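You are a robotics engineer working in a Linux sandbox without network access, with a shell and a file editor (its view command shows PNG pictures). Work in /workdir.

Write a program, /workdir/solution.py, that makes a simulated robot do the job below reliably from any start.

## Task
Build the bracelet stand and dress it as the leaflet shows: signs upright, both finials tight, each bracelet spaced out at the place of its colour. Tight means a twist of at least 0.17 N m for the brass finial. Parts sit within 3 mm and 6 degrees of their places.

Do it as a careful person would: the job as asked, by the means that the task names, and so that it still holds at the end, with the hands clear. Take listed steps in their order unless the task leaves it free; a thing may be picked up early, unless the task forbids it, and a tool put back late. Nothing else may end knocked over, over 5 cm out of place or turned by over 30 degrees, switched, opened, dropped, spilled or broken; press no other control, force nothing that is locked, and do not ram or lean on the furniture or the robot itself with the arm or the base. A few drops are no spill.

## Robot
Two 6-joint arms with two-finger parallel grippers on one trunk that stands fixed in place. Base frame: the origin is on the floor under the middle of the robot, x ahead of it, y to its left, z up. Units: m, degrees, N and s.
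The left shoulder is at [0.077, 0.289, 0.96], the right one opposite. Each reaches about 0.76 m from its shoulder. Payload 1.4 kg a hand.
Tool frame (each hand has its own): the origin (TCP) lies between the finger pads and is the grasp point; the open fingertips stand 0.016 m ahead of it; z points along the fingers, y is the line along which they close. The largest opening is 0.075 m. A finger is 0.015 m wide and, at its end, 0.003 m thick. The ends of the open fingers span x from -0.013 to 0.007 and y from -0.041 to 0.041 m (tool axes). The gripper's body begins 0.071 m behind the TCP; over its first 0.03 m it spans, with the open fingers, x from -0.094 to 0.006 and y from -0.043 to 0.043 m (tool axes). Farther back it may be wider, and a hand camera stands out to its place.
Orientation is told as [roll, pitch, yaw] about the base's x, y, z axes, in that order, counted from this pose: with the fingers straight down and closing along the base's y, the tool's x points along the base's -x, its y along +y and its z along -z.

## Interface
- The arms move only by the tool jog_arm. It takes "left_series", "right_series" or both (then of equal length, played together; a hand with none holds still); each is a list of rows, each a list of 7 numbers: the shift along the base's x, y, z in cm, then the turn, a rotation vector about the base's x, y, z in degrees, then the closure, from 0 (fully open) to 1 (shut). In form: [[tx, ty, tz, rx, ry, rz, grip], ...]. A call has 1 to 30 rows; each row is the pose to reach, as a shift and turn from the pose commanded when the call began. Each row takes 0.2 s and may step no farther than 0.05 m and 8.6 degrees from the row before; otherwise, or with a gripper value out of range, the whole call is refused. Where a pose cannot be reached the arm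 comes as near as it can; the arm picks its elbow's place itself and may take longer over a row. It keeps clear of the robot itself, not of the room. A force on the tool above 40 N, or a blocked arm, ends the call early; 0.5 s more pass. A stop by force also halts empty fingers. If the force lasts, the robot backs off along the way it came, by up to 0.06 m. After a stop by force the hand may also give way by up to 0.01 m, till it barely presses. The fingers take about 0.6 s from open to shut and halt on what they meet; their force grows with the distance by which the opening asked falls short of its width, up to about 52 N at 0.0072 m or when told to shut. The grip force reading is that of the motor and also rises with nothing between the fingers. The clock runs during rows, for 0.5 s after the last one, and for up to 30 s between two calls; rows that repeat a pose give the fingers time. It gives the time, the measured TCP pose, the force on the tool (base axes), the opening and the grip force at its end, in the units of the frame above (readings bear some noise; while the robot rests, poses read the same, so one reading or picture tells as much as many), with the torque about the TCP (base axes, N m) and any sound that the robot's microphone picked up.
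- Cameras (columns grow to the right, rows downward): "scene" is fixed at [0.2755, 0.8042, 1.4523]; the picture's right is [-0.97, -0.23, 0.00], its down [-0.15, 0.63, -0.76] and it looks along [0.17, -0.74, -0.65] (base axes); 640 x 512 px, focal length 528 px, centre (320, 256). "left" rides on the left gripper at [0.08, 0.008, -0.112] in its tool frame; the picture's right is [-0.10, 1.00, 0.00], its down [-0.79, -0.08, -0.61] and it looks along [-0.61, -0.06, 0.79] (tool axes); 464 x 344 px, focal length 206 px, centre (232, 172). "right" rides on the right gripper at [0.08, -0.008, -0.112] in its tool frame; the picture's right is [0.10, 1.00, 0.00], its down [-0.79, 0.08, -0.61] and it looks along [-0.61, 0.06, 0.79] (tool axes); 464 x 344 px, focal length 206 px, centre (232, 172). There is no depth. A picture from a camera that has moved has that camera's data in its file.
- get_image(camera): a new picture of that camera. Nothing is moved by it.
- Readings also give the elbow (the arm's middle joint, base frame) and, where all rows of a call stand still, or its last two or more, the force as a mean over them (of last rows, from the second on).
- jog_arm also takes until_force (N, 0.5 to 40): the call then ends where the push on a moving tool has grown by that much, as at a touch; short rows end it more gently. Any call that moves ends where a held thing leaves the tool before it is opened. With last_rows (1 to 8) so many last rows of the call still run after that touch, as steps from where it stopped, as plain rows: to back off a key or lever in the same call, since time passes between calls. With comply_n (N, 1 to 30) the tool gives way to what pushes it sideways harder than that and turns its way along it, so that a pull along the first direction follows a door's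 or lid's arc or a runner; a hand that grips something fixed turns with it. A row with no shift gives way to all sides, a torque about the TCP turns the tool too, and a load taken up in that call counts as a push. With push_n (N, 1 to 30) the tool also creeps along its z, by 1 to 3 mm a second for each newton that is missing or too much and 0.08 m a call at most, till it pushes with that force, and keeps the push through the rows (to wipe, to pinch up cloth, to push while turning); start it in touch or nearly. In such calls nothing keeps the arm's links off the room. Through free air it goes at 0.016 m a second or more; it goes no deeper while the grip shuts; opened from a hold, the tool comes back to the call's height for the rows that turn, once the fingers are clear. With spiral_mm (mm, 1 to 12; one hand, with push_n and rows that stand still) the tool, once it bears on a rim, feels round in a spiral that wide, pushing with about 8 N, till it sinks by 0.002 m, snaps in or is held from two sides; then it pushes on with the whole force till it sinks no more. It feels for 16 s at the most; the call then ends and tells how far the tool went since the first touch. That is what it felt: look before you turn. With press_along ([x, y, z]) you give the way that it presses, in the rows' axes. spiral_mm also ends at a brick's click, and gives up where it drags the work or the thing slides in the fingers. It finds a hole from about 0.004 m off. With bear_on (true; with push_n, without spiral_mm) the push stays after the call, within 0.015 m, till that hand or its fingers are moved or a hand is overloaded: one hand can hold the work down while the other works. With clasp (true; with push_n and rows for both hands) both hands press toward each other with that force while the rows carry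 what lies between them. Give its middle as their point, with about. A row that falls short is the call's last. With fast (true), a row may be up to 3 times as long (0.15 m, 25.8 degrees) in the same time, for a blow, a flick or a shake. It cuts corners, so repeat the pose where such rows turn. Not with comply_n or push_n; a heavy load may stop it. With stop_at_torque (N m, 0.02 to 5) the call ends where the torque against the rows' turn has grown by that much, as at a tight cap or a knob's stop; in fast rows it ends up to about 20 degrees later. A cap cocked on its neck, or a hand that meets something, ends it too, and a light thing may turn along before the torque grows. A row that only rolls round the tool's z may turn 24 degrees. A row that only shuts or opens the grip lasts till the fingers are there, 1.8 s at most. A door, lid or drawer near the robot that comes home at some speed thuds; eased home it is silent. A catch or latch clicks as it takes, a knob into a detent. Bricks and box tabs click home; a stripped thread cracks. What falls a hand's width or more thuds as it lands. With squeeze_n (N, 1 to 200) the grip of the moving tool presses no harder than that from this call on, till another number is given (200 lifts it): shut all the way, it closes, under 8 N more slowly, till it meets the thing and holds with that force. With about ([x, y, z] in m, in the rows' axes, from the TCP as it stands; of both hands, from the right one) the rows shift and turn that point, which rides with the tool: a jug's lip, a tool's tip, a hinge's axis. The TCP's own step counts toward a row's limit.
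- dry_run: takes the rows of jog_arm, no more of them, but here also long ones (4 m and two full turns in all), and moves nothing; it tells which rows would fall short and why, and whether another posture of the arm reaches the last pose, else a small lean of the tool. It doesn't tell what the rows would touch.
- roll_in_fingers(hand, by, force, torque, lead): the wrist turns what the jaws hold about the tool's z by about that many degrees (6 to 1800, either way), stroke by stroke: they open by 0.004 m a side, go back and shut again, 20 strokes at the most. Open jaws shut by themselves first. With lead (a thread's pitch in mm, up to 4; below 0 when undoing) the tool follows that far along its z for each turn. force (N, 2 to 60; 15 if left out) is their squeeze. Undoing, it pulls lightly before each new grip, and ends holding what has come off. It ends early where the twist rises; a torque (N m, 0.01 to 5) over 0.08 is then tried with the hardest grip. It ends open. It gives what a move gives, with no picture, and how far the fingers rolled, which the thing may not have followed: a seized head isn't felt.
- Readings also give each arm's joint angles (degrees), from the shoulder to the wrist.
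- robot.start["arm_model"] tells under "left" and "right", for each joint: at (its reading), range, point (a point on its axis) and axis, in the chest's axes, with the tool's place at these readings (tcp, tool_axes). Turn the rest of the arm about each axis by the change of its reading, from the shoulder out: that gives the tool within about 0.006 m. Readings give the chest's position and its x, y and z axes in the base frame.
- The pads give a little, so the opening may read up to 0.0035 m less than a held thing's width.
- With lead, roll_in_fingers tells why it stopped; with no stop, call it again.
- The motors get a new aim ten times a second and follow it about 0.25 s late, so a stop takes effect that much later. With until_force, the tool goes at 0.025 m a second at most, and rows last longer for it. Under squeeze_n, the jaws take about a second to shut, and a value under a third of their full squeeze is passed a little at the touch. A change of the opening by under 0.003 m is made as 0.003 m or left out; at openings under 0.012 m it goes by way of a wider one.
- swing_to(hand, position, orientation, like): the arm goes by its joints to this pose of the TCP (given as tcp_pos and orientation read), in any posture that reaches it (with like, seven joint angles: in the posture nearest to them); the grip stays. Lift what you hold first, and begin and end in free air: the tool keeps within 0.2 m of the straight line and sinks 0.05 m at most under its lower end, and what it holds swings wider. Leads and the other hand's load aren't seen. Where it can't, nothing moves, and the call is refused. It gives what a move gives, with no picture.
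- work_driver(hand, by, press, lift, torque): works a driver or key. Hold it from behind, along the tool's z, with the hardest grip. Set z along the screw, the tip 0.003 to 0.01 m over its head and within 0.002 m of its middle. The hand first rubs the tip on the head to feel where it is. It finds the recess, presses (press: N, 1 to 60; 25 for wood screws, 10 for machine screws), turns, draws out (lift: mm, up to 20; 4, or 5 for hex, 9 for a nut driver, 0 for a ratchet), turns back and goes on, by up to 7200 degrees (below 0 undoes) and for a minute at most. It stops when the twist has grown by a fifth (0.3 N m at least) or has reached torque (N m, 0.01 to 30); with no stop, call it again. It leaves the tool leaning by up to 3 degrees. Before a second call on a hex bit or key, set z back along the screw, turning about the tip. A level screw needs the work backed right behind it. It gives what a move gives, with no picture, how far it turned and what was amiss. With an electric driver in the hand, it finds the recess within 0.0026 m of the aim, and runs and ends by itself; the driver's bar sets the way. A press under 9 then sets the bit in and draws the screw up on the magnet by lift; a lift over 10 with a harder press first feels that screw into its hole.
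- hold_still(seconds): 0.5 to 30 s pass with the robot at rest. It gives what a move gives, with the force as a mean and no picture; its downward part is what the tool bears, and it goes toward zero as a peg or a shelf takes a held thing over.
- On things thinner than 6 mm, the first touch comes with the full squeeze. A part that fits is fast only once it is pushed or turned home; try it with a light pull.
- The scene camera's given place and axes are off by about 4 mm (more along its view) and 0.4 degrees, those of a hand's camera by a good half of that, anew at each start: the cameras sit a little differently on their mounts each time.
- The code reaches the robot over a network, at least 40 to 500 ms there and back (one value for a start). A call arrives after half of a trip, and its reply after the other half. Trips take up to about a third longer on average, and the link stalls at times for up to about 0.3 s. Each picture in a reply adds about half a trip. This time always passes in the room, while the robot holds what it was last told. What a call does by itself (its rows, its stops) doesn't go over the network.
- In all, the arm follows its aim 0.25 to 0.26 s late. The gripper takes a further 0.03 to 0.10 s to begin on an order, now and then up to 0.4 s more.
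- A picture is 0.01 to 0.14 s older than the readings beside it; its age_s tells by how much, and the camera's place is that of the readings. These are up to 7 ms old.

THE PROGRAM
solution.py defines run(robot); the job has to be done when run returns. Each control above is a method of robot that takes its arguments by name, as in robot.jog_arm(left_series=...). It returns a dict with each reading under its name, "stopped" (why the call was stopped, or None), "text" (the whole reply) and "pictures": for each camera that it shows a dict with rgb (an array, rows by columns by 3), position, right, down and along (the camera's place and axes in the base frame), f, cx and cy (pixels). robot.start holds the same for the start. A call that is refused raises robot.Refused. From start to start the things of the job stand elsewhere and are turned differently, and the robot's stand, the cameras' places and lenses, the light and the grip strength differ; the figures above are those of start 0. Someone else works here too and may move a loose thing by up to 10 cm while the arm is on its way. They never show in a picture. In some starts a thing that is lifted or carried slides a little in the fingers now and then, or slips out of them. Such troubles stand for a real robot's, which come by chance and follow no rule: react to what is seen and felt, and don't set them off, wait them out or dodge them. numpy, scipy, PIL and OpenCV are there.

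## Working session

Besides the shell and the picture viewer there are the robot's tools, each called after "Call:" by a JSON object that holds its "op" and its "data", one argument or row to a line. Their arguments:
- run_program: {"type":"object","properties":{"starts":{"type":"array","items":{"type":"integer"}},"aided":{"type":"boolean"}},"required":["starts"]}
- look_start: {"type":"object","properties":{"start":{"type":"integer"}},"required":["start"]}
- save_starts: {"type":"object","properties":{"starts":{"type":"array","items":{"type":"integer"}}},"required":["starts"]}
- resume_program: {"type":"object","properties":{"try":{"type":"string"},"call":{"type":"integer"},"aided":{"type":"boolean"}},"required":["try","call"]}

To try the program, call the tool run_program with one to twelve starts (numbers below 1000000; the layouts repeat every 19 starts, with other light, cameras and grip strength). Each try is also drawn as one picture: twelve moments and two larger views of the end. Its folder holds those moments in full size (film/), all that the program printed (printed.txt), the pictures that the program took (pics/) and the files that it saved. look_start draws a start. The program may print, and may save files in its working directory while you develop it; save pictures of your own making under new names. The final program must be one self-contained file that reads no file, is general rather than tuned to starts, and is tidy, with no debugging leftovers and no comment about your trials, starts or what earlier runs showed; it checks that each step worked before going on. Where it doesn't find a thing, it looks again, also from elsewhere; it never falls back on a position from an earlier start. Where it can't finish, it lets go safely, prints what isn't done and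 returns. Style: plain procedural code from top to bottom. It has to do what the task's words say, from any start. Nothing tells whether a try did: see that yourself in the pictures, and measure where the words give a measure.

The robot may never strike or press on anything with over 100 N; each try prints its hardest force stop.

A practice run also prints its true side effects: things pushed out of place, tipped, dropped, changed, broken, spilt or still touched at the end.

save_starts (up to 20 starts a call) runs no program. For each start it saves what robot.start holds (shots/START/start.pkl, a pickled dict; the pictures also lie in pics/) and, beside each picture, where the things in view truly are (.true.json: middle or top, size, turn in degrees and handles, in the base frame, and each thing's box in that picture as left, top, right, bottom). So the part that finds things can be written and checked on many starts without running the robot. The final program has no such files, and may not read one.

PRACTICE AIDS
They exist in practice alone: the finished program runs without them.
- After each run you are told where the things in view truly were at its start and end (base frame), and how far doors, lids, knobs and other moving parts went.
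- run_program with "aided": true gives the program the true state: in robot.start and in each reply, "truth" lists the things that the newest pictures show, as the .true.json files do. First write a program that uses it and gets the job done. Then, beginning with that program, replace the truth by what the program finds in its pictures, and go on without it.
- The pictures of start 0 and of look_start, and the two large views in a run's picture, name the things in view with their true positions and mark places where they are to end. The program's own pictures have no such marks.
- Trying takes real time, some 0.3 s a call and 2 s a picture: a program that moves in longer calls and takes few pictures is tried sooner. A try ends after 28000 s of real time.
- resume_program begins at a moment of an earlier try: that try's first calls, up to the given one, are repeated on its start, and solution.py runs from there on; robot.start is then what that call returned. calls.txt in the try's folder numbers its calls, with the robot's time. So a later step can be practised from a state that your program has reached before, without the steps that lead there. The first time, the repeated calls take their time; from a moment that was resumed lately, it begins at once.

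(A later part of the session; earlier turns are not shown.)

```bash
cd /workdir/dev; cat src/p4_calib.py src/p5_room.py src/p6_move.py
```

```text
# ---------------------------------------------------------------- where the hands truly are

# An arm's errors (degrees and mm), row by row: joint zeros, its mount's shift and turn, its camera's shift and turn,
# and the joints' backlash, flex and play. Each has a usual value and a spread.
ERROR_MEAN = np.array([[0, 0.37, 0.29, -0.3, 0, 0], [0, 0, 0, 0, -0.97, 0], [0, 0, 0, 0, 0, 0],
                       [-0.12, -0.02, 0, -0.01, -0.05, -0.05], [0, -0.04, -0.05, -0.18, 0, 0], [0, 0, 0, -0.14, -0.19, 0]])
ERROR_SPREAD = np.array([[0.6, 0.6, 0.6, 2.5, 2, 3], [8, 5, 2.5, 0.3, 0.35, 0], [0.4, 0.4, 0.4, 0.3, 0.3, 0.3],
                         [0.07] * 6, [0, 0.03, 0.03, 0.2, 0.2, 0], [0, 0, 0, 0.15, 0.15, 0]])
ARMS = {hand: {"errors": ERROR_MEAN, "mount": CAMERA_MOUNT[hand]} for hand in SIDE}


def joint_error(hand, q, way, errors):
    zeros, _, _, backlash, flex, play = errors
    torque = weight_torque(hand, q)
    return zeros + backlash * way + flex * torque + play * np.tanh(10 * torque)


def mount_error(hand, errors):
    return pose(p=shoulder(hand)) @ nudge(errors[1]) @ pose(p=-shoulder(hand))


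def true_tool(hand, q, way=0.0, errors=None):
    """The pose of the tool at these joint readings, after the joints last moved this way."""
    errors = ARMS[hand]["errors"] if errors is None else errors
    return mount_error(hand, errors) @ forward(hand, q + joint_error(hand, q, way, errors))


def joints_for(hand, T, way=0.0):
    """The joint readings at which the tool truly has this pose; NaN where there are none."""
    errors = ARMS[hand]["errors"]
    q = inverse(hand, inv(mount_error(hand, errors)) @ T)
    return q - joint_error(hand, q - errors[0], way, errors)


def camera_on(hand, errors=None):
    errors = ARMS[hand]["errors"] if errors is None else errors
    return nudge(errors[2]) @ ARMS[hand]["mount"]


def eye_of(picture, errors=None):
    return true_tool(picture["hand"], picture["q"], picture["way"], errors) @ camera_on(picture["hand"], errors)


def fit_mount(hand, pictures):
    """Find the camera's place on the gripper from pictures of the open fingers."""
    views = [view_of({**picture, "free": np.ones_like(picture["free"])}, CAMERA_MOUNT[hand]) for picture in pictures]
    fingers = refine("fingers", np.eye(4), views, [2.5, 2.5, 2.5, 0.02, 0.02, 0.02], 10)[0]
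    ARMS[hand]["mount"] = inv(fingers) @ CAMERA_MOUNT[hand]


def fit_cast(hand, pictures):
    """Find the colour that this camera gives to the table top."""
    tints = np.vstack([table_pixels(picture, eye_of(picture)) for picture in pictures])
    ARMS[hand]["cast"] = np.median(tints[tints[:, 2] > np.percentile(tints[:, 2], 45)], 0)
    for picture in pictures:
        balance(picture, eye_of(picture), ARMS[hand]["cast"])


def rough_errors(hand, pictures):
    """Search for the joint zeros at which all pictures show the base in one place. Gives that pose, or None."""
    ARMS[hand]["errors"] = ERROR_MEAN
    fit_cast(hand, pictures)
    views = [view_of(picture, eye_of(picture)) for picture in pictures]
    poses = hunches("slab", "upright", chart(views, (0.1, -0.5), (0.85, 0.55)), 20)
    if not len(poses):
        return None
    start = poses[np.argmax(sum(likeness("slab", poses, views)))]
    random, mean, spread = np.random.default_rng(2), np.zeros(12), np.eye(12)
    for _ in range(9):
        z = random.multivariate_normal(mean, spread, 250)
        errors = np.repeat(ERROR_MEAN[:, None], len(z), 1)
        errors[0] += z[:, :6] * ERROR_SPREAD[0]
        errors[1, :, :3] += z[:, 6:9] * ERROR_SPREAD[1, :3]
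        poses = start @ nudge(np.c_[25 * z[:, 9:11], np.zeros((len(z), 3)), 5 * z[:, 11]])
        score = sum(sum(likeness("slab", view["eye"] @ inv(eye_of(view["picture"], errors)) @ poses, [view], 80)) for view in views)
        best = np.argsort(0.03 * (z[:, :9] ** 2).sum(1) - score)[:30]
        mean, spread = z[best].mean(0), 0.75 * np.cov(z[best].T) + 0.25 * spread
    ARMS[hand]["errors"] = errors[:, best].mean(1)
    return poses[best[0]]


def sighting(picture, kind, T, reach):
    """The base's pose in the camera by one picture alone, or None if that isn't clear."""
    view = view_of(picture, eye_of(picture))
    T, share, count, information = refine(kind, T, [view], [10, 10, 10, 3, 3, 3], reach, view["eye"])
    if share < 0.8 or count < 60:
        return None
    noise = np.diag(np.repeat([0.0003, np.radians(0.06)], 3) ** 2) * (1 if kind == "base" else 25)
    weight = np.linalg.cholesky(np.linalg.inv(np.linalg.inv(information + np.eye(6)) + noise)).T
    return picture["q"], picture["way"], inv(view["eye"]) @ T, weight


def fit_errors(sightings, base):
    """Fit the arms' errors and the base's pose to the sightings of each hand. Gives the pose and each one's misfit."""
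    stacks = {hand: [np.array(part) for part in zip(*found)] for hand, found in sightings.items()}
    errors_in = lambda z: zip(stacks, ERROR_MEAN + ERROR_SPREAD * z[3:].reshape(-1, 6, 6))
    base_in = lambda z: base @ nudge(np.array([z[0], z[1], 0, 0, 0, z[2]]))

    def misfits(z):
        rows = []
        for hand, errors in errors_in(z):
            q, way, seen, weight = stacks[hand]
            off = seen @ inv(base_in(z)) @ true_tool(hand, q, way, errors) @ camera_on(hand, errors)
            rows.append(np.einsum("nij,nj->ni", weight, np.c_[off[:, :3, 3], np.radians(turn_of(off))]))
        return np.vstack(rows)

    def eased(z):
        rows = misfits(z)
        return np.r_[(rows / (1 + (rows ** 2).sum(1, keepdims=True) / 25) ** 0.35).ravel(), z[3:]]

    start = [(ARMS[hand]["errors"] - ERROR_MEAN).ravel() / np.maximum(ERROR_SPREAD.ravel(), 1e-6) for hand in stacks]
    z = least_squares(eased, np.concatenate([np.zeros(3)] + start), ftol=1e-3, max_nfev=30).x
    for hand, errors in errors_in(z):
        ARMS[hand]["errors"] = errors
    return base_in(z), np.linalg.norm(misfits(z), axis=1)


def calibrate(pictures, base, rounds=(("base", 5), ("base", 3))):
    """Improve the errors of the arms that took these pictures. Gives the base's pose, or None if they don't agree on one."""
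    for kind, reach in rounds:
        found = {}
        for picture in pictures:
            found.setdefault(picture["hand"], []).extend(filter(None, [sighting(picture, kind, base, reach)]))
        if min(map(len, found.values())) < 4:
            return None
        base, misfits = fit_errors(found, pose(rot([0, 0, yaw_of(base)]), np.r_[base[:2, 3], TABLE_Z + 0.028]))
    return base if np.median(misfits) < 5 else None


def first_calibration(hand, pictures):
    """The same for an arm of which nothing is known yet."""
    base = rough_errors(hand, pictures)
    if base is None or (base := calibrate(pictures, base, (("slab", 8), ("slab", 5)))) is None:
        return None
    views = best_views([view_of(picture, eye_of(picture)) for picture in pictures], base, 8)
    fits = [settle_on("base", base @ spin(z=yaw), views, [2, 2, 0, 0, 0, 1]) for yaw in (0, 90, 180, 270)]
    return calibrate(pictures, max(fits, key=lambda fit: fit[1])[0])


# ---------------------------------------------------------------- room to move

RANDOM = np.random.default_rng(3)
THINGS = {"trunk": {"kind": "trunk", "pose": np.eye(4), "state": "fixed"}}
# A finger row by row: tool z, the x where it begins, and its thickness (mm).
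FINGER = [(16, -9, 3), (8, -14, 4.5), (0, -19, 6), (-10, -26, 8), (-20, -37, 11), (-30, -49, 15), (-40, -69, 19), (-48, -92, 22)]
FINGER_POINTS = np.array([[x, y, z, 0] for z, low, thick in FINGER for x in np.linspace(low, 6, 3 - low // 40) for y in (0, thick)]) / 1000
BODY_BALLS = np.array([[x, y, -86, 15] for x in (-79, -56, -32, -9) for y in (-28, 0, 28)]
                      + [[x, y, z, 0] for x in (-94, 6) for y in (-43, -21, 0, 21, 43) for z in (-71, -101)]
                      + [[-44, 0, z, 34] for z in (-115, -140, -166)] + [[x, 0, -122, 10] for x in (10, 30, 50)]) / 1000


def arm_balls(hand, q, width):
    """Centres (..., n, 3) and radii of balls that cover an arm from the elbow to the fingertips,
    and the centres of the hand's balls as the robot itself reckons them."""
    elbow, knuckle, wrist, tool = chain(hand, q + ARMS[hand]["errors"][0])
    finger = FINGER_POINTS + [0, width / 2, 0, 0]
    own = np.vstack([finger, finger * [1, -1, 1, 1], BODY_BALLS, [0.085, 0.008 * SIDE[hand], -0.119, 0.02]])
    forearm = np.stack([elbow + part * (knuckle - elbow) for part in (0, 0.25, 0.5, 0.75, 1)], -2)
    centres = np.concatenate([put(true_tool(hand, q), own[:, :3]), put(wrist, [[-0.045, 0, 0], [0, 0, -0.037]]), forearm], -2)
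    return centres, np.r_[own[:, 3], 0.04, 0.04, 0.06, 0.06, 0.055, 0.05, 0.05], put(forward(hand, q), own[:, :3])


def room_round(points, radii, skip=(), close=()):
    """The least distance from each set of points (..., n, 3) to the table and the things, up to 0.04 m.
    The things named as close are meant to be come near, so their distance counts for more."""
    flat, radii = points.reshape(-1, 3), np.broadcast_to(radii, points.shape[:-1]).ravel()
    room = np.full(len(flat), 0.04)
    if "table" not in skip:
        room = np.minimum(room, (flat[:, 2] - radii - TABLE_Z) * (8 if "table" in close else 1))
    for name, thing in THINGS.items():
        if name not in skip and thing["state"] != "held":
            frames, halves, middles = SHAPES[thing["kind"]]["solids"]
            near = np.linalg.norm(flat - thing["pose"][:3, 3], axis=1) - radii < SHAPES[thing["kind"]]["radius"] + 0.04
            if near.any():
                apart = distance_to((thing["pose"] @ frames, halves, middles), flat[near]) - radii[near]
                room[near] = np.minimum(room[near], apart * (8 if name in close else 1))
    return room.reshape(points.shape[:-1]).min(-1, initial=0.04)


def arm_room(hand, q, width, skip=(), close=()):
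    """The same for an arm, which also has to keep off both shoulders and the robot's guard round its trunk."""
    centres, radii, reckoned = arm_balls(hand, q, width)
    guard = distance_to(SHAPES["guard"]["solids"], reckoned.reshape(-1, 3)).reshape(reckoned.shape[:-1]) - radii[:-7] - 0.008
    other = np.linalg.norm(centres - shoulder(OTHER[hand]), axis=-1) - radii - 0.11
    own = np.linalg.norm(centres[..., :-5, :] - shoulder(hand), axis=-1) - radii[:-5] - 0.075
    return np.min([room_round(centres, radii, skip, close), other.min(-1), own.min(-1), guard.min(-1)], 0)


def thing_room(kind, poses, skip=(), close=()):
    """The same for a thing at these poses."""
    form = SHAPES[kind]
    return room_round(put(poses, np.vstack([form["edges"][:90, :3], form["skin"][:40, :3]])), 0.0, skip, close)


def load_room(hand, q):
    """The room round an arm as it now grips, with what it holds."""
    arm = ARMS[hand]
    room = arm_room(hand, q, max(arm["width"], FULL_OPEN * (1 - arm["grip"])))
    return np.minimum(room, thing_room(THINGS[arm["held"]]["kind"], true_tool(hand, q) @ arm["hold"])) if arm["held"] else room


def strain(q):
    """How awkward a posture is; infinite if it is out of range."""
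    margin = np.minimum(q - JOINT_RANGE[:, 0], JOINT_RANGE[:, 1] - q) - [0, 0, 20, 0, 10, 0]
    cost = (np.maximum(1 - margin / 20, 0) ** 2).sum(-1) + (((q - [0, 30, 80, 40, 90, 0]) / [150, 150, 150, 200, 120, 250]) ** 2).sum(-1)
    return np.where((margin > 2.5).all(-1), cost, np.inf)


def is_free(hand, a, b, ends, wanted):
    """Whether the straight way between two postures has the wanted room, of which less is asked near the route's ends."""
    q = np.linspace(a, b, int(np.abs(b - a).max() / 1.5) + 2)
    asked = np.min([room - 0.003 + 0.002 * np.maximum(np.abs(q - end).max(1) - 3, 0) for end, room in ends], 0)
    return all((load_room(hand, q[k::4]) > np.minimum(asked[k::4], wanted)).all() for k in range(min(4, len(q))))


def shortest_free(hand, nodes, ends, wanted):
    """The shortest free way from the first of these postures to the second by way of the others, or None."""
    lengths = np.linalg.norm((nodes[:, None] - nodes) * [1, 1, 1, 0.6, 0.6, 0.3], axis=-1) + 8
    free = set()
    for _ in range(300):
        before = dijkstra(lengths, indices=1, directed=False, return_predecessors=True)[1]
        if before[0] < 0:
            break
        way = [0]
        while way[-1] != 1:
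            way.append(before[way[-1]])
        for i, j in zip(way, way[1:]):
            if (i, j) not in free and not is_free(hand, nodes[i], nodes[j], ends, wanted):
                lengths[i, j] = lengths[j, i] = np.inf
                break
            free.add((i, j))
        else:
            return list(nodes[way[1:]])
    return None


def route(hand, start, goal, wanted):
    """Postures by which the arm gets from one posture to another with the wanted room; None if there are none.
    Ways that go up or back from both ends are tried first, then ever more detours."""
    ends = [(q, load_room(hand, q)) for q in (start, goal)]
    if is_free(hand, start, goal, ends, wanted):
        return [goal]
    exits = [moved(T, length * unit(way)) for T in true_tool(hand, np.array([start, goal])) for length in (0.03, 0.07, 0.12, 0.18, 0.25)
             for way in (AXES[2], -T[:3, 2], AXES[2] + 0.6 * unit((shoulder(hand) - T[:3, 3]) * [1, 1, 0]))]
    tools = true_tool(hand, start + np.clip(RANDOM.uniform(-0.4, 1.4, (600, 1)), 0, 1) * (goal - start))
    steps = (RANDOM.normal(size=(600, 6)) * [50, 50, 60, 12, 12, 15] + [-20, 0, 80, 0, 0, 0]) * RANDOM.uniform(0.1, 1.6, (600, 1))
    detours = pose(rot(steps[:, 3:]) @ tools[:, :3, :3], tools[:, :3, 3] + steps[:, :3] / 1000)
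    exits, detours = [q[np.isfinite(strain(q))] for q in (joints_for(hand, np.array(exits)), joints_for(hand, detours))]
    detours = detours[load_room(hand, detours) > wanted + 0.003]
    for count in (0, 25, 100):
        if corners := shortest_free(hand, np.vstack([start, goal, exits, detours[:count]]), ends, wanted):
            return corners
    return None


# ---------------------------------------------------------------- moving the arms

STIFFNESS = np.array([80, 80, 80, 10, 10, 10.0])
TOOL_FLIP = np.diag([-1.0, 1, -1])


def mishaps(robot):
    """The errors after which a step is tried again; a LookupError ends the job."""
    return RuntimeError, ValueError, robot.Refused


def note(reply):
    """Keep both arms' readings, and the way in which each joint last moved."""
    for hand, arm in ARMS.items():
        R = Rotation.from_euler("xyz", reply[hand + "_orientation"], degrees=True).as_matrix() @ TOOL_FLIP
        q = inverse(hand, pose(R, reply[hand + "_tcp_pos"]))
        step = q - arm.get("q", q)
        arm["way"] = np.where(np.abs(step) > 0.15, np.sign(step), arm.get("way", 0.0))
        arm["q"], arm["width"], arm["twist"] = q, reply[hand + "_width"], reply[hand + "_torque"][2]


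def tool_of(hand):
    return true_tool(hand, ARMS[hand]["q"], ARMS[hand]["way"])


def swing(robot, hand, q):
    """Send the arm to a posture near by, which also makes its aim known again."""
    T, now = forward(hand, q), ARMS[hand]["q"]
    angles = Rotation.from_matrix(T[:3, :3] @ TOOL_FLIP).as_euler("xyz", degrees=True)
    note(robot.swing_to(hand=hand, position=T[:3, 3].tolist(), orientation=angles.tolist(), like=np.insert(now, 2, 0).tolist()))
    ARMS[hand]["aim"] = np.array(q)


def play(robot, hand, aims, **options):
    """Give the motors these aims one after another, with rows in between where a step is too long."""
    arm, rows = ARMS[hand], []
    aims = np.clip(aims, JOINT_RANGE[:, 0] + 0.3, JOINT_RANGE[:, 1] - 0.3)
    for a, b in zip(np.vstack([arm["aim"], aims]), aims):
        length, angle = gap(forward(hand, a), forward(hand, b))
        rows += list(np.linspace(a, b, int(max(length / 0.04, angle / 7, np.abs(b - a).max() / 8)) + 2)[1:])
    for part in np.array_split(rows, (len(rows) + 29) // 30):
        start, tools = forward(hand, arm["aim"]), forward(hand, part)
        series = np.c_[100 * (tools[:, :3, 3] - start[:3, 3]), turn_of(tools @ inv(start)), np.full(len(part), arm["grip"])]
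        reply = robot.jog_arm(**{hand + "_series": series.tolist()}, **options)
        note(reply)
        arm["aim"] = part[-1]
        if trouble := reply["stopped"] or [reply[key] for key in reply if "out of reach" in key]:
            swing(robot, hand, arm["q"])
            raise RuntimeError(f"the {hand} arm was stopped: {trouble}")
    return reply


def lead(hand, q, way):
    """How far beyond a posture the aim has to lie for joints that move this way to get there against friction."""
    torque = weight_torque(hand, q)
    band = [0.55, 0.38, 0.46, 0.78, 0.84, 0.8] + np.abs(torque) * [0, 0.13, 0.11, 0.29, 0.6, 0]
    return way * band + [0, -0.2, 0.18, 0, 0, 0] + torque * [0, 0.003, 0.08, 0, 0.9, 0]


def bearing(hand, q, wrench, point):
    """How far beyond a posture the aim has to lie for the arm to bear with this force and torque on a point in the room."""
    force, lever = wrench[:3], point - true_tool(hand, q)[:3, 3]
    return np.degrees(jacobian(hand, q).T @ np.r_[force, wrench[3:] + np.cross(lever, force)] / STIFFNESS)


def follow(robot, hand, postures, extra=0.0):
    """Lead the joints through these postures, one a row, and let them rest at the last."""
    path, way, ways = np.vstack([ARMS[hand]["q"], postures]), np.zeros(6), []
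    for k in range(1, len(path)):
        ahead = path[min(k + 1, len(path) - 1)] - path[k - 1]
        way = np.where(np.abs(ahead) > 0.06, np.sign(ahead), way)
        ways.append(way)
    aims = path[1:] + lead(hand, path[1:], np.array(ways)) + extra
    return play(robot, hand, np.vstack([aims, aims[-1], aims[-1], aims[-1] - lead(hand, path[-1], way) + lead(hand, path[-1], 0)]))


def eased(length, angle, pace):
    """Fractions of a way, one a row, that start and end gently."""
    t = np.linspace(0, 1, int(max(length / pace, angle / (180 * pace))) + 4)[1:]
    return 6 * t ** 2 - 8 * t ** 3 + 3 * t ** 4


def glide(robot, hand, goal, pace=0.012):
    """Move the tool in a straight line to a pose."""
    start = tool_of(hand)
    way = np.sign(joints_for(hand, goal) - ARMS[hand]["q"])
    postures = joints_for(hand, blend(start, goal, eased(*gap(start, goal), pace)), way)
    if not np.isfinite(postures).all():
        raise RuntimeError(f"out of the {hand} arm's reach")
    follow(robot, hand, postures)


def travel(robot, hand, goal):
    """Move the arm to a posture by a free way; the narrower the way, the slower."""
    start = ARMS[hand]["q"]
    for wanted in (0.025, 0.012, 0.005):
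        if corners := route(hand, start, goal, wanted):
            legs = [a + eased(np.abs(b - a).max() / 180, 0, 0.007 + 0.6 * wanted)[:, None] * (b - a) for a, b in zip([start] + corners, corners)]
            return follow(robot, hand, np.vstack(legs))
    raise RuntimeError(f"no free way for the {hand} arm")


def grip(robot, hand, opening, squeeze=200):
    """Set the fingers to an opening; at 0 they close on what is between them."""
    ARMS[hand]["grip"] = float(np.clip(1 - opening / FULL_OPEN, 0, 1))
    play(robot, hand, [ARMS[hand]["aim"]] * 3, squeeze_n=squeeze)


def snap(robot, hand):
    """Take a picture with a hand's camera."""
    arm = ARMS[hand]
    picture = develop(robot.get_image(camera=hand)["pictures"][hand], hand, arm["mount"], arm["width"], arm["way"])
    if "cast" in arm:
        balance(picture, eye_of(picture), arm["cast"])
    return picture
```

```bash
cd /workdir/dev; cat src/p7_look.py src/p8_plan.py
```

```text
# ---------------------------------------------------------------- looking round

# Tool poses of the left hand (mirrored for the right) from which the whole table is seen: x, y, z, heading, tilt, lean.
SURVEY = [(0.25, 0.52, 1.0, 0, 2, 0), (0.25, 0.28, 1.0, 0, 2, 0), (0.25, 0.05, 1.0, 0, 4, 0), (0.42, 0.07, 1.03, 0, 22, 0),
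          (0.42, 0.32, 1.03, 0, 15, 0), (0.42, 0.55, 1.03, 0, 20, 0), (0.56, 0.42, 1.04, -15, 38, 0), (0.52, 0.2, 1.03, -75, 25, -20),
          (0.4, 0.2, 1.03, -90, 25, -10), (0.3, 0.15, 1.03, -50, 20, 0), (0.36, 0.0, 1.03, 20, 25, 20), (0.3, 0.12, 1.06, 0, 35, 0),
          (0.45, 0.3, 1.03, 70, 10, 20)]
# For each kind that is searched for: the merit that a find needs, and the names of its things.
STOCK = {"leaflet": (0.1, ["leaflet"]), "bar": (0.4, ["bar 1", "bar 2"]), "tall post": (0.35, ["tall post"]),
         "red sign": (0.4, ["red sign"]), "tray": (0.3, ["tray 1", "tray 2"]), "collar": (0.45, ["collar 1", "collar 2"]),
         "finial": (0.5, ["finial 1", "finial 2"]), "bracelet": (0.42, [f"bracelet {k}" for k in range(8)])}
REST_POSE = (0.17, 0.52, 1.05, 55, 10, 0)
OUTLOOKS = np.array([downward(heading, tilt, lean) for heading in range(-135, 136, 15) for tilt in range(-15, 61, 15) for lean in (-25, 0, 25)])


def posture(hand, x, y, z, heading, tilt, lean):
    s = SIDE[hand]
    return inverse(hand, moved(downward(s * heading, tilt, s * lean), [x, s * y, z]))


def make_way(robot, hand):
    """Send the other arm to its resting place."""
    rest = posture(OTHER[hand], *REST_POSE)
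    if np.abs(ARMS[OTHER[hand]]["q"] - rest).max() > 5:
        travel(robot, OTHER[hand], rest)


def covers(*without):
    return [(thing["kind"], thing["pose"]) for name, thing in THINGS.items()
            if name not in without and thing["state"] not in ("held", "guessed")]


def look_at(robot, hand, point, distance, earlier=(), without=(), across=(0, 0, 0)):
    """A view of a point from about that far, across a given axis and from another side than the earlier views;
    None if there is no such place."""
    camera = camera_on(hand)
    sight = put(camera, [[0, -0.35 * distance, 0.94 * distance]])
    tools = moved(OUTLOOKS, point - put(OUTLOOKS, sight)[:, 0])
    q, eyes = joints_for(hand, tools), (tools @ camera)[:, :3, 3]
    sides = unit(eyes - point)
    cost = strain(q) + np.abs(q - ARMS[hand]["q"]).max(1) / 120 + 2 * (sides[:, 2] - 0.85) ** 2 + 12 * (sides @ across) ** 4
    for view in earlier:
        cost = cost + 3 * np.exp(-((sides - unit(view["eye"][:3, 3] - point)) ** 2).sum(1) / 0.25)
    unseen = [name for name, thing in THINGS.items() if name in without or thing["state"] == "guessed"]
    for k in np.argsort(cost)[:min(120, np.isfinite(cost).sum())]:
        line = np.linspace(eyes[k], point + 0.05 * sides[k], 20)
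        if load_room(hand, q[k]) > 0.025 and room_round(line, 0.0, unseen) > 0.008:
            make_way(robot, hand)
            travel(robot, hand, q[k])
            picture = snap(robot, hand)
            return view_of(picture, eye_of(picture), covers(*without))
    return None


def circle(robot, hand, point, distance, count, without=()):
    """Views of a point from several sides."""
    views = []
    for _ in range(count):
        views += filter(None, [look_at(robot, hand, point, distance, views, without)])
    return views


def nearer_hand(point):
    return "left" if point[1] > 0 else "right"


def survey(robot, hand):
    """Picture the table from high up with one hand and learn its arm's errors. Gives the pictures and the base's pose."""
    make_way(robot, hand)
    grip(robot, hand, FULL_OPEN)
    pictures = []
    for place in SURVEY[::5]:
        travel(robot, hand, posture(hand, *place))
        pictures.append(snap(robot, hand))
    fit_mount(hand, pictures)
    grip(robot, hand, 0.0)
    for place in SURVEY[::-1]:
        travel(robot, hand, posture(hand, *place))
        pictures.append(snap(robot, hand))
    base = rough_errors(hand, pictures)
    if base is not None:
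        pictures += [view["picture"] for view in circle(robot, hand, base[:3, 3], 0.41, 4)]
        base = first_calibration(hand, pictures)
    if base is None:
        raise RuntimeError(f"the {hand} camera didn't show the base clearly")
    return pictures, base


def enter(name, kind, T, views, rest="upright", state="loose"):
    THINGS[name] = {"kind": kind, "pose": T, "rest": rest, "state": state, "tried": [], "missed": []}
    for view in views:
        cover(view, kind, T)


def missing(kind):
    return [name for name in STOCK[kind][1] if name not in THINGS]


def accept(kind, found, views, extra=0.0):
    """Enter the clearest of these finds as things that were missing. Tells whether there were any."""
    before = missing(kind)
    for merit, rest, T in sorted(found, key=lambda entry: -entry[0]):
        if missing(kind) and merit >= STOCK[kind][0] + extra and is_vacant(kind, T):
            enter(missing(kind)[0], kind, T, views, rest)
    return missing(kind) != before


def gather(kind, views):
    if missing(kind):
        accept(kind, find(kind, views, ["upright"]), views)


def gather_bracelets(views):
    """Bracelets lie or stand on the table, or stand in the pockets of the trays."""
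    if missing("bracelet"):
        accept("bracelet", find("bracelet", views, ["upright", "lying"], 12), views, 0.1)
    gather("tray", views)
    pockets = [THINGS[name]["pose"] @ shift(x=x / 1000, z=0.03) for name in STOCK["tray"][1] if name in THINGS for x in POCKET_X]
    while missing("bracelet") and pockets:
        found = try_poses("bracelet", "upright", np.array(pockets), np.zeros(len(pockets)), views, len(pockets))
        if not accept("bracelet", found, views):
            break


def gather_signs(views):
    """The red sign is the easiest to see; the others stand in the rack's other slots."""
    gather("red sign", views)
    if "red sign" in THINGS and "rack" not in THINGS:
        red = THINGS["red sign"]["pose"]
        red = THINGS["red sign"]["pose"] = red @ spin(z=180 * (red[0, 0] < 0))
        slots = [red @ shift(x=0.04 * k) for k in range(-2, 3)]
        fits = {kind: [settle_on(kind, T, best_views(views, T), [1.5, 1.5, 0.5, 0, 0, 1]) for T in slots] for kind in ("cream sign", "black sign")}
        orders = [(i, j) for i in range(5) for j in range(5) if len({i, j, 2}) == 3 and np.ptp([i, j, 2]) == 2]
        i, j = max(orders, key=lambda order: fits["cream sign"][order[0]][1] + fits["black sign"][order[1]][1])
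        enter("cream sign", "cream sign", fits["cream sign"][i][0], views)
        enter("black sign", "black sign", fits["black sign"][j][0], views)
        enter("rack", "rack", slots[(i + j + 2) // 3] @ shift(z=-0.022), views, state="fixed")


def gather_posts(views):
    """The tall post is the easier to see; the short one stands next to it in the holder."""
    gather("tall post", views)
    if "tall post" in THINGS and "holder" not in THINGS:
        tall = THINGS["tall post"]["pose"]
        poses = np.array([tall @ spin(z=yaw) @ shift(y=0.06) for yaw in range(0, 360, 3)])
        T = poses[np.argmax(sum(likeness("short post", poses, best_views(views, tall @ shift(z=0.06), 12))))]
        THINGS["tall post"]["pose"] = T @ shift(y=-0.06)
        enter("short post", "short post", T, views)
        enter("holder", "holder", T @ shift(y=-0.03, z=0.009), views, state="fixed")


def gather_tall(views):
    gather("leaflet", views)
    gather("bar", views)
    gather_posts(views)
    if "leaflet" in THINGS and "holder" in THINGS:
        THINGS["unknown"]["kind"] = "low clutter"


def take_stock(views):
    """Find in the views all that isn't known yet. Gives the names of what is still missing."""
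    gather_tall(views)
    gather_signs(views)
    gather_bracelets(views)
    gather("collar", views)
    gather("finial", views)
    for kind, rest in (("bracelet", "lying"), ("finial", "upright"), ("collar", "upright"), ("bracelet", "upright")):
        if missing(kind):
            spots = odd_spots(views)[:60 // len(yaws_for(kind, rest)) + 6]
            accept(kind, [entry for spot in spots for entry in search(kind, views, [rest], spot, 0.045)], views, 0.05)
    gather("tray", views)
    return [name for kind in STOCK for name in missing(kind)]


def start_afresh(pictures, base):
    """Forget all but the table and the base. Gives the pictures' views."""
    for name in list(THINGS)[1:]:
        del THINGS[name]
    THINGS["unknown"] = {"kind": "high clutter", "pose": shift(z=TABLE_Z), "state": "guessed"}
    views = [view_of(picture, eye_of(picture), covers()) for picture in pictures]
    if views:
        find_table(chart(views, (0.1, -0.8), (1.0, 0.8)))
        enter("base", "base", base, views)
    return views


def name_bracelets(views):
    """Give each bracelet the name of its colour."""
    rings = [THINGS.pop(name) for name in STOCK["bracelet"][1]]
    shares = [hues_of(ring["pose"], views) for ring in rings]
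    for k, colour in zip(*linear_sum_assignment([list(share.values()) for share in shares], maximize=True)):
        THINGS[list(shares[k])[colour] + " bracelet"] = rings[k]


def look_round(robot):
    """Learn the arms' errors and where everything is: first from high up, then from nearer."""
    start_afresh([], None)
    (left, seen_left), (right, seen_right) = survey(robot, "left"), survey(robot, "right")
    pictures, base = left + right, blend(seen_left, seen_right, [0.5])[0]
    for hand, seen in zip(SIDE, (seen_left, seen_right)):
        ARMS[hand]["errors"][1, :2] += 1000 * (base - seen)[:2, 3]
    if (base := calibrate(pictures, base, (("base", 7), ("base", 4)))) is not None:
        gather_tall(start_afresh(pictures, base))
        for hand in ("right", "left"):
            spots = [[TABLE[0, 0] + x, SIDE[hand] * y, TABLE_Z] for x, y in ((0.1, 0.2), (0.1, 0.33), (0.1, 0.46), (0.36, 0.45), (0.42, 0.27))]
            views = circle(robot, hand, base[:3, 3], 0.23, 6, ["base"]) + [look_at(robot, hand, np.array(spot), 0.27) for spot in spots]
            pictures += [view["picture"] for view in views if view]
        base = calibrate(pictures, base)
    if base is None:
        raise RuntimeError("the pictures don't agree on where the base is")
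    views, visited = start_afresh(pictures, base), [np.zeros(3)]
    for _ in range(4):
        if not (unseen := take_stock(views)):
            del THINGS["unknown"]
            name_bracelets(views)
            for thing in THINGS.values():
                if thing["kind"] in HANDLING:
                    set_down(thing)
            return
        for spot in [spot for spot in odd_spots(views) if np.linalg.norm(spot - visited, axis=1).min() > 0.04][:3]:
            visited.append(spot)
            views += circle(robot, nearer_hand(spot), spot, 0.24, 3)
    raise RuntimeError("not found: " + ", ".join(unseen))


# ---------------------------------------------------------------- choosing grasps

PAD = np.array([[-0.002, 0, 0.007]])
UP = np.array([0.0, 0.0, 1.0])
TILTS = range(-30, 51, 10)


def pinches(frame, x, low, tilts, width, cost=0.0):
    """Grasps from above in a frame of the thing, with the pads at x and the fingertips down to that height (mm)."""
    grasps = []
    for tilt in tilts:
        tool = downward(0, tilt)
        place = [x / 1000 - put(tool, PAD)[0, 0], 0, low / 1000 - put(tool, FINGER_POINTS[:24, :3])[:, 2].min()]
        grasps.append((frame @ moved(tool, place), width / 1000, cost + 0.3 * (tilt / 50) ** 2))
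    return grasps


def from_lying(x, low, width):
    """Grasps of a lying thing, at that place along it, with which it can also be held upright."""
    return pinches(spin(y=-90), x, low, (-35, -30), width, 0.3) + pinches(spin(y=90), -x, low, (45, 50), width, 0.3)


def along_lying(x, low, width):
    """Grasps of a lying thing by which it can be shifted or tipped."""
    return [grasp for end in (-1, 1) for grasp in pinches(spin(y=-90 * end), x * end, low, (-20, 0, 20, 35), width)]


# For each kind: the grasps (tool pose on the thing, width, cost) by which it is fitted, those by which it is only shifted,
# the turns that leave it alike, and the squeeze (N).
HANDLING = {
    **{sign: (pinches(spin(), 0, 4, TILTS, 54) + pinches(spin(), 0, 11, TILTS, 54, 0.3) + from_lying(15, -1.3, 54),
              along_lying(0, -1.3, 54) + [grasp for yaw in (90, -90) for grasp in pinches(spin(y=90) @ spin(z=yaw), 0, -1.3, (0, 25, 45), 54)],
              turns(2, 180), 200) for sign in SLOT_Y},
    **{post: (pinches(spin(), 0, shaft - 18, TILTS, 20) + from_lying(shaft - 14, -8, 20),
              along_lying(0.6 * shaft, -8, 20), turns(2, 90), 200) for post, shaft in SHAFT.items()},
    "collar": (pinches(spin(), 0, -3.3, TILTS, 40) + pinches(spin(), -12, -3.3, (45, 50), 40),
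               pinches(spin(y=-90), 0, 0, TILTS, 40) + pinches(spin(y=90), 0, 0, TILTS, 40), turns(2, 90), 200),
    "bar": (pinches(spin(), 0, -6, TILTS, 46),
            [grasp for roll in range(-40, 121, 20) for x in (-70, -34, 34, 70)
             for grasp in pinches(spin(x=roll), x, -10, (0, 25, 45), 44, abs(x) / 30)], turns(2, 180), 200),
    "finial": (pinches(spin(), 0, -9, TILTS, 24) + from_lying(2, -9, 24),
               along_lying(1, -9, 24) + pinches(spin(y=180), 0, -5, (-35, -20, 0, 20, 35, 50), 24), turns(2, 15), 200),
    "bracelet": (pinches(spin(), 0, -8, TILTS, 65) + pinches(spin(y=90), 0, -8.3, (-35, -30, 0, 20, 35, 45, 50), 65),
                 [grasp for yaw in (90, -90) for grasp in pinches(shift(z=0.0305) @ spin(z=yaw), 0, -7, (-20, 0, 20), 19.5, 1)]
                 + [grasp for y in (-0.031, 0.031) for grasp in pinches(shift(y=y) @ spin(y=90), 0, -4, (-30, -15, 0, 20, 40), 6, 1)],
                 np.vstack([turns(0, 15), spin(z=180) @ turns(0, 15)]), 20),
}
# The ways in which a kind is put down on the table, if not just upright, and how unsteady each is.
PARKED = {"bracelet": {"lying": 0, "upright": 1}, "finial": {"upright": 0, "lying": 1},
          **dict.fromkeys(SHAFT, {"lying": 0, "standing": 0.5}), **dict.fromkeys(SLOT_Y, {"lying": 0})}
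HOLDERS = ["rack", "holder", "tray 1", "tray 2"]
LIFT = 0.04 * UP


def grasps_of(name, fitting=False):
    """The grasps of a thing by (hand, number); all, or only those by which it is fitted. Those that were tried cost more."""
    grasps = sum(HANDLING[THINGS[name]["kind"]][:2 - fitting], [])
    return {(hand, g): (hold, width, price + THINGS[name]["tried"].count((hand, g)) / 2)
            for hand in SIDE for g, (hold, width, price) in enumerate(grasps)}


def line(poses, step, count):
    """For each pose, poses along a straight way that begins there."""
    return moved(poses[..., None, :, :], np.linspace(0, 1, count)[:, None] * np.asarray(step)[..., None, :])


def stations(name, P, grasps, out=LIFT, spare=0.02, close=HOLDERS):
    """Those of the grasps by which a thing can be held at a pose and moved free by the shift out, and with which the hand
    can come or go with the fingers open by the spare width. Gives for each its cost, the thing's pose,
    the empty hand's shift and the grasp."""
    thing, alike, best = THINGS[name], HANDLING[THINGS[name]["kind"]][2], {}
    close, count = [name, "table", *close], int(np.linalg.norm(out) / 0.02) + 2
    THINGS[name] = {**thing, "pose": P, "state": "loose"}
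    for (hand, g), (hold, width, price) in grasps.items():
        poses, opening = P @ alike, min(width + spare, FULL_OPEN)
        T = poses @ hold
        poses = poses[np.isfinite(strain(joints_for(hand, T))) & (T[:, 2, 2] < -0.2) & on_table(put(T, PAD)[:, 0], 0.012)]
        if len(poses):
            poses = poses[arm_room(hand, joints_for(hand, poses @ hold), opening, (), close) > 0.003]
        if not len(poses):
            continue
        T = poses @ hold
        backs = 0.07 * np.stack([-T[:, :3, 2], unit(UP - T[:, :3, 2]), np.broadcast_to(UP, (len(T), 3))], 1)
        carried, empty = joints_for(hand, line(T, out, count)), joints_for(hand, line(T[:, None], backs, 5))
        costs = strain(carried).max(-1)[:, None] + 0.3 * strain(empty).max(-1) + price
        k, b = np.unravel_index(np.argsort(costs, None)[:min(12, np.isfinite(costs).sum())], costs.shape)
        room = np.minimum(arm_room(hand, carried[k], width, [name], close).min(-1), arm_room(hand, empty[k, b], opening, (), close).min(-1))
        totals = costs[k, b] + np.maximum(0.02 - room, 0) * 60
        if (room > 0.003).any():
            pick = np.argmin(np.where(room > 0.003, totals, np.inf))
            best[hand, g] = (totals[pick], poses[k[pick]], backs[k[pick], b[pick]], (hold, width, price))
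    THINGS[name] = thing
    return best


def supports(name):
    """The holders, and whatever a thing lies on or against."""
    others = [other for other in THINGS if other != name]
    touches = lambda other: thing_room(THINGS[name]["kind"], THINGS[name]["pose"], ["table", *set(THINGS) - {other}]) < 0.003
    return HOLDERS + list(filter(touches, others))


def picks_of(name, grasps):
    """The stations at which a thing can be picked up where it is."""
    return stations(name, THINGS[name]["pose"], grasps, close=supports(name))


def stations_later(name, P, grasps, rows):
    """The stations at a pose once the whole stand is built where these plan rows end."""
    base = THINGS["base"]
    THINGS["base"] = {**base, "kind": "stand", "pose": on_plan(rows[-1])}
    found = stations(name, P, grasps)
    THINGS["base"] = base
    return found


def cheapest(first, second):
    """The (hand, grasp) that serves best at two stations, and its cost."""
    return min([(key, first[key][0] + second[key][0]) for key in first if key in second], key=lambda entry: entry[1], default=(None, np.inf))


def usable(found):
    return {key: station[3] for key, station in found.items()}


def free_spots(name, keep_clear):
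    """Poses on the table with much room round a thing, within easy reach and off the plan rows that the base will pass.
    Gives the way it lies and the pose, roughly the best first."""
    kind, spots = THINGS[name]["kind"], []
    x, y = np.meshgrid(np.arange(TABLE[0, 0] + 0.03, 0.62, 0.025), np.arange(-0.6, 0.61, 0.025))
    places = np.c_[x.ravel(), y.ravel(), np.full(x.size, TABLE_Z)]
    reach = np.hypot(places[:, 0] - shoulder("left")[0], np.abs(places[:, 1]) - shoulder("left")[1])
    for rest, unsteady in PARKED.get(kind, {"upright": 0}).items():
        resting, period = RESTS[kind][rest]
        resting = moved(resting, middle_of(kind, resting) * [-1, -1, 0] - 0.0025 * ((kind, rest) == ("bracelet", "upright")) * UP)
        for yaw in np.arange(0, max(period, 90), 15):
            poses = moved(spin(z=yaw) @ resting, places)
            points = put(poses, SHAPES[kind]["edges"][:40, :3])
            room = np.minimum(room_round(points, 0.0, [name, "table"]), sweep_room(keep_clear, points.reshape(-1, 3)).reshape(len(poses), -1).min(1))
            costs = 100 * (0.04 - room) + 10 * np.abs(reach - 0.37) + 2 * np.linalg.norm(places - THINGS[name]["pose"][:3, 3], axis=1)
            free = (room > 0.012) & on_table(points, 0.02 + 0.04 * unsteady).all(1) & (reach > 0.22)
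            spots += zip((costs + unsteady + 0.5 * np.log(RANDOM.random(len(costs))))[free], [rest] * free.sum(), poses[free])
    return [spot[1:] for spot in sorted(spots, key=lambda spot: spot[0])]


def askew(kind, P, limit):
    """Poses from which a thing drops into about this one: just above the table, and tipped by up to that many degrees."""
    axes = [axis for axis in P[:3, :3].T if abs(axis[2]) < 0.5]
    poses = [turned(P, part * limit * axis, middle_of(kind, P)) for part in (0.5, -0.5, 1, -1) for axis in axes]
    poses = [moved(T, (TABLE_Z + RANDOM.uniform(0.004, 0.014) - put(T, SHAPES[kind]["edges"][:, :3])[:, 2].min()) * UP) for T in poses]
    return [T for T in poses if middle_of(kind, T)[2] < middle_of(kind, P)[2] + 0.04]


def plan_parking(name, picks, wanted, keep_clear):
    """A spot where a thing can be put with one of the grasps that pick it up, and be taken with one of the wanted ones.
    If need be it is let go askew, or only brought to lie in another way. Gives the (hand, grasp), the station
    at that spot and the way it then lies, which is None if it has to drop into it."""
    thing, spots = THINGS[name], free_spots(name, keep_clear)
    for limit, final, count in ((0, True, 200), (34, True, 100), (34, False, 60), (90, False, 60)):
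        plans = []
        for k, (rest, P) in enumerate([spot for spot in spots if final or thing["state"] == "held" or spot[0] != thing["rest"]][:count]):
            takes = stations_later(name, P, usable(wanted), keep_clear) if final else {}
            for T in [] if final and not takes else askew(thing["kind"], P, limit) if limit else [P]:
                if puts := stations(name, T, usable(picks)):
                    key, cost = cheapest(picks, puts)
                    cost += k / 40 + gap(T, P)[1] / 20 + (cheapest(takes, wanted)[1] if final else 0)
                    plans.append((cost, key, puts[key], None if limit else rest))
                    break
            if len(plans) == 5:
                break
        if plans:
            return min(plans, key=lambda plan: plan[0])[1:]
    raise RuntimeError("no spot to put the " + name)


# ---------------------------------------------------------------- the stand as the leaflet shows it

SOCKET_DEPTH, SLOT_DEPTH = 22, 22
SAG = 0.0073 * UP
POSTS = list(SOCKET_X)
# Bracelets in the leaflet's order: the post whose bar they hang on, and how far to the left of it (mm).
BRACELETS = {"yellow": ("short post", -45), "teal": ("short post", 45), "purple": ("short post", -90), "orange": ("short post", 90),
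             "white": ("tall post", -45), "red": ("tall post", 45), "blue": ("tall post", -90), "green": ("tall post", 90)}


def leaflet_steps():
    """The leaflet's steps, one for each part: the kind or name that is fitted, the kind that takes it, its pose on the base,
    how deep it goes in or on, and the shift (in the base's axes) that takes it well off."""
    top = {post: SHAFT[post] - SOCKET_DEPTH for post in POSTS}
    rows = [(sign, "base", [SLOT_X, SLOT_Y[sign], 27 - SLOT_DEPTH], 0, SLOT_DEPTH, 12 * UP) for sign in ("black sign", "red sign", "cream sign")]
    rows += [(post, "base", [SOCKET_X[post], 0, -SOCKET_DEPTH], 0, SOCKET_DEPTH, 12 * UP) for post in POSTS[::-1]]
    rows += [("collar", post, [SOCKET_X[post], 0, 4.5], 0, top[post], (TENON + STUD + 10) * UP) for post in POSTS[::-1]]
    rows += [("bar", post, [SOCKET_X[post], 0, top[post] + HUB / 2], 90, TENON, (STUD + 10) * UP) for post in POSTS]
    rows += [("finial", "bar", [SOCKET_X[post], 0, top[post] + HUB + 11], 0, TENON + STUD - HUB, 10 * UP) for post in POSTS]
    rows += [(colour + " bracelet", "bar", [SOCKET_X[post], y, top[post] + HUB / 2], 90, 0, (np.sign(y) * 150 - y) * AXES[1])
             for colour, (post, y) in BRACELETS.items()]
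    posts = lambda mate, x: None if mate == "base" else POSTS[list(SOCKET_X.values()).index(x)]
    return [{"part": part, "family": part.split()[-1], "mate": mate, "post": posts(mate, place[0]), "place": moved(spin(z=yaw), np.array(place) / 1000),
             "depth": depth / 1000, "out": (depth * UP + clear) / 1000, "by": None, "done": False, "turns": 0.0, "resisted": 0} for part, mate, place, yaw, depth, clear in rows]
```

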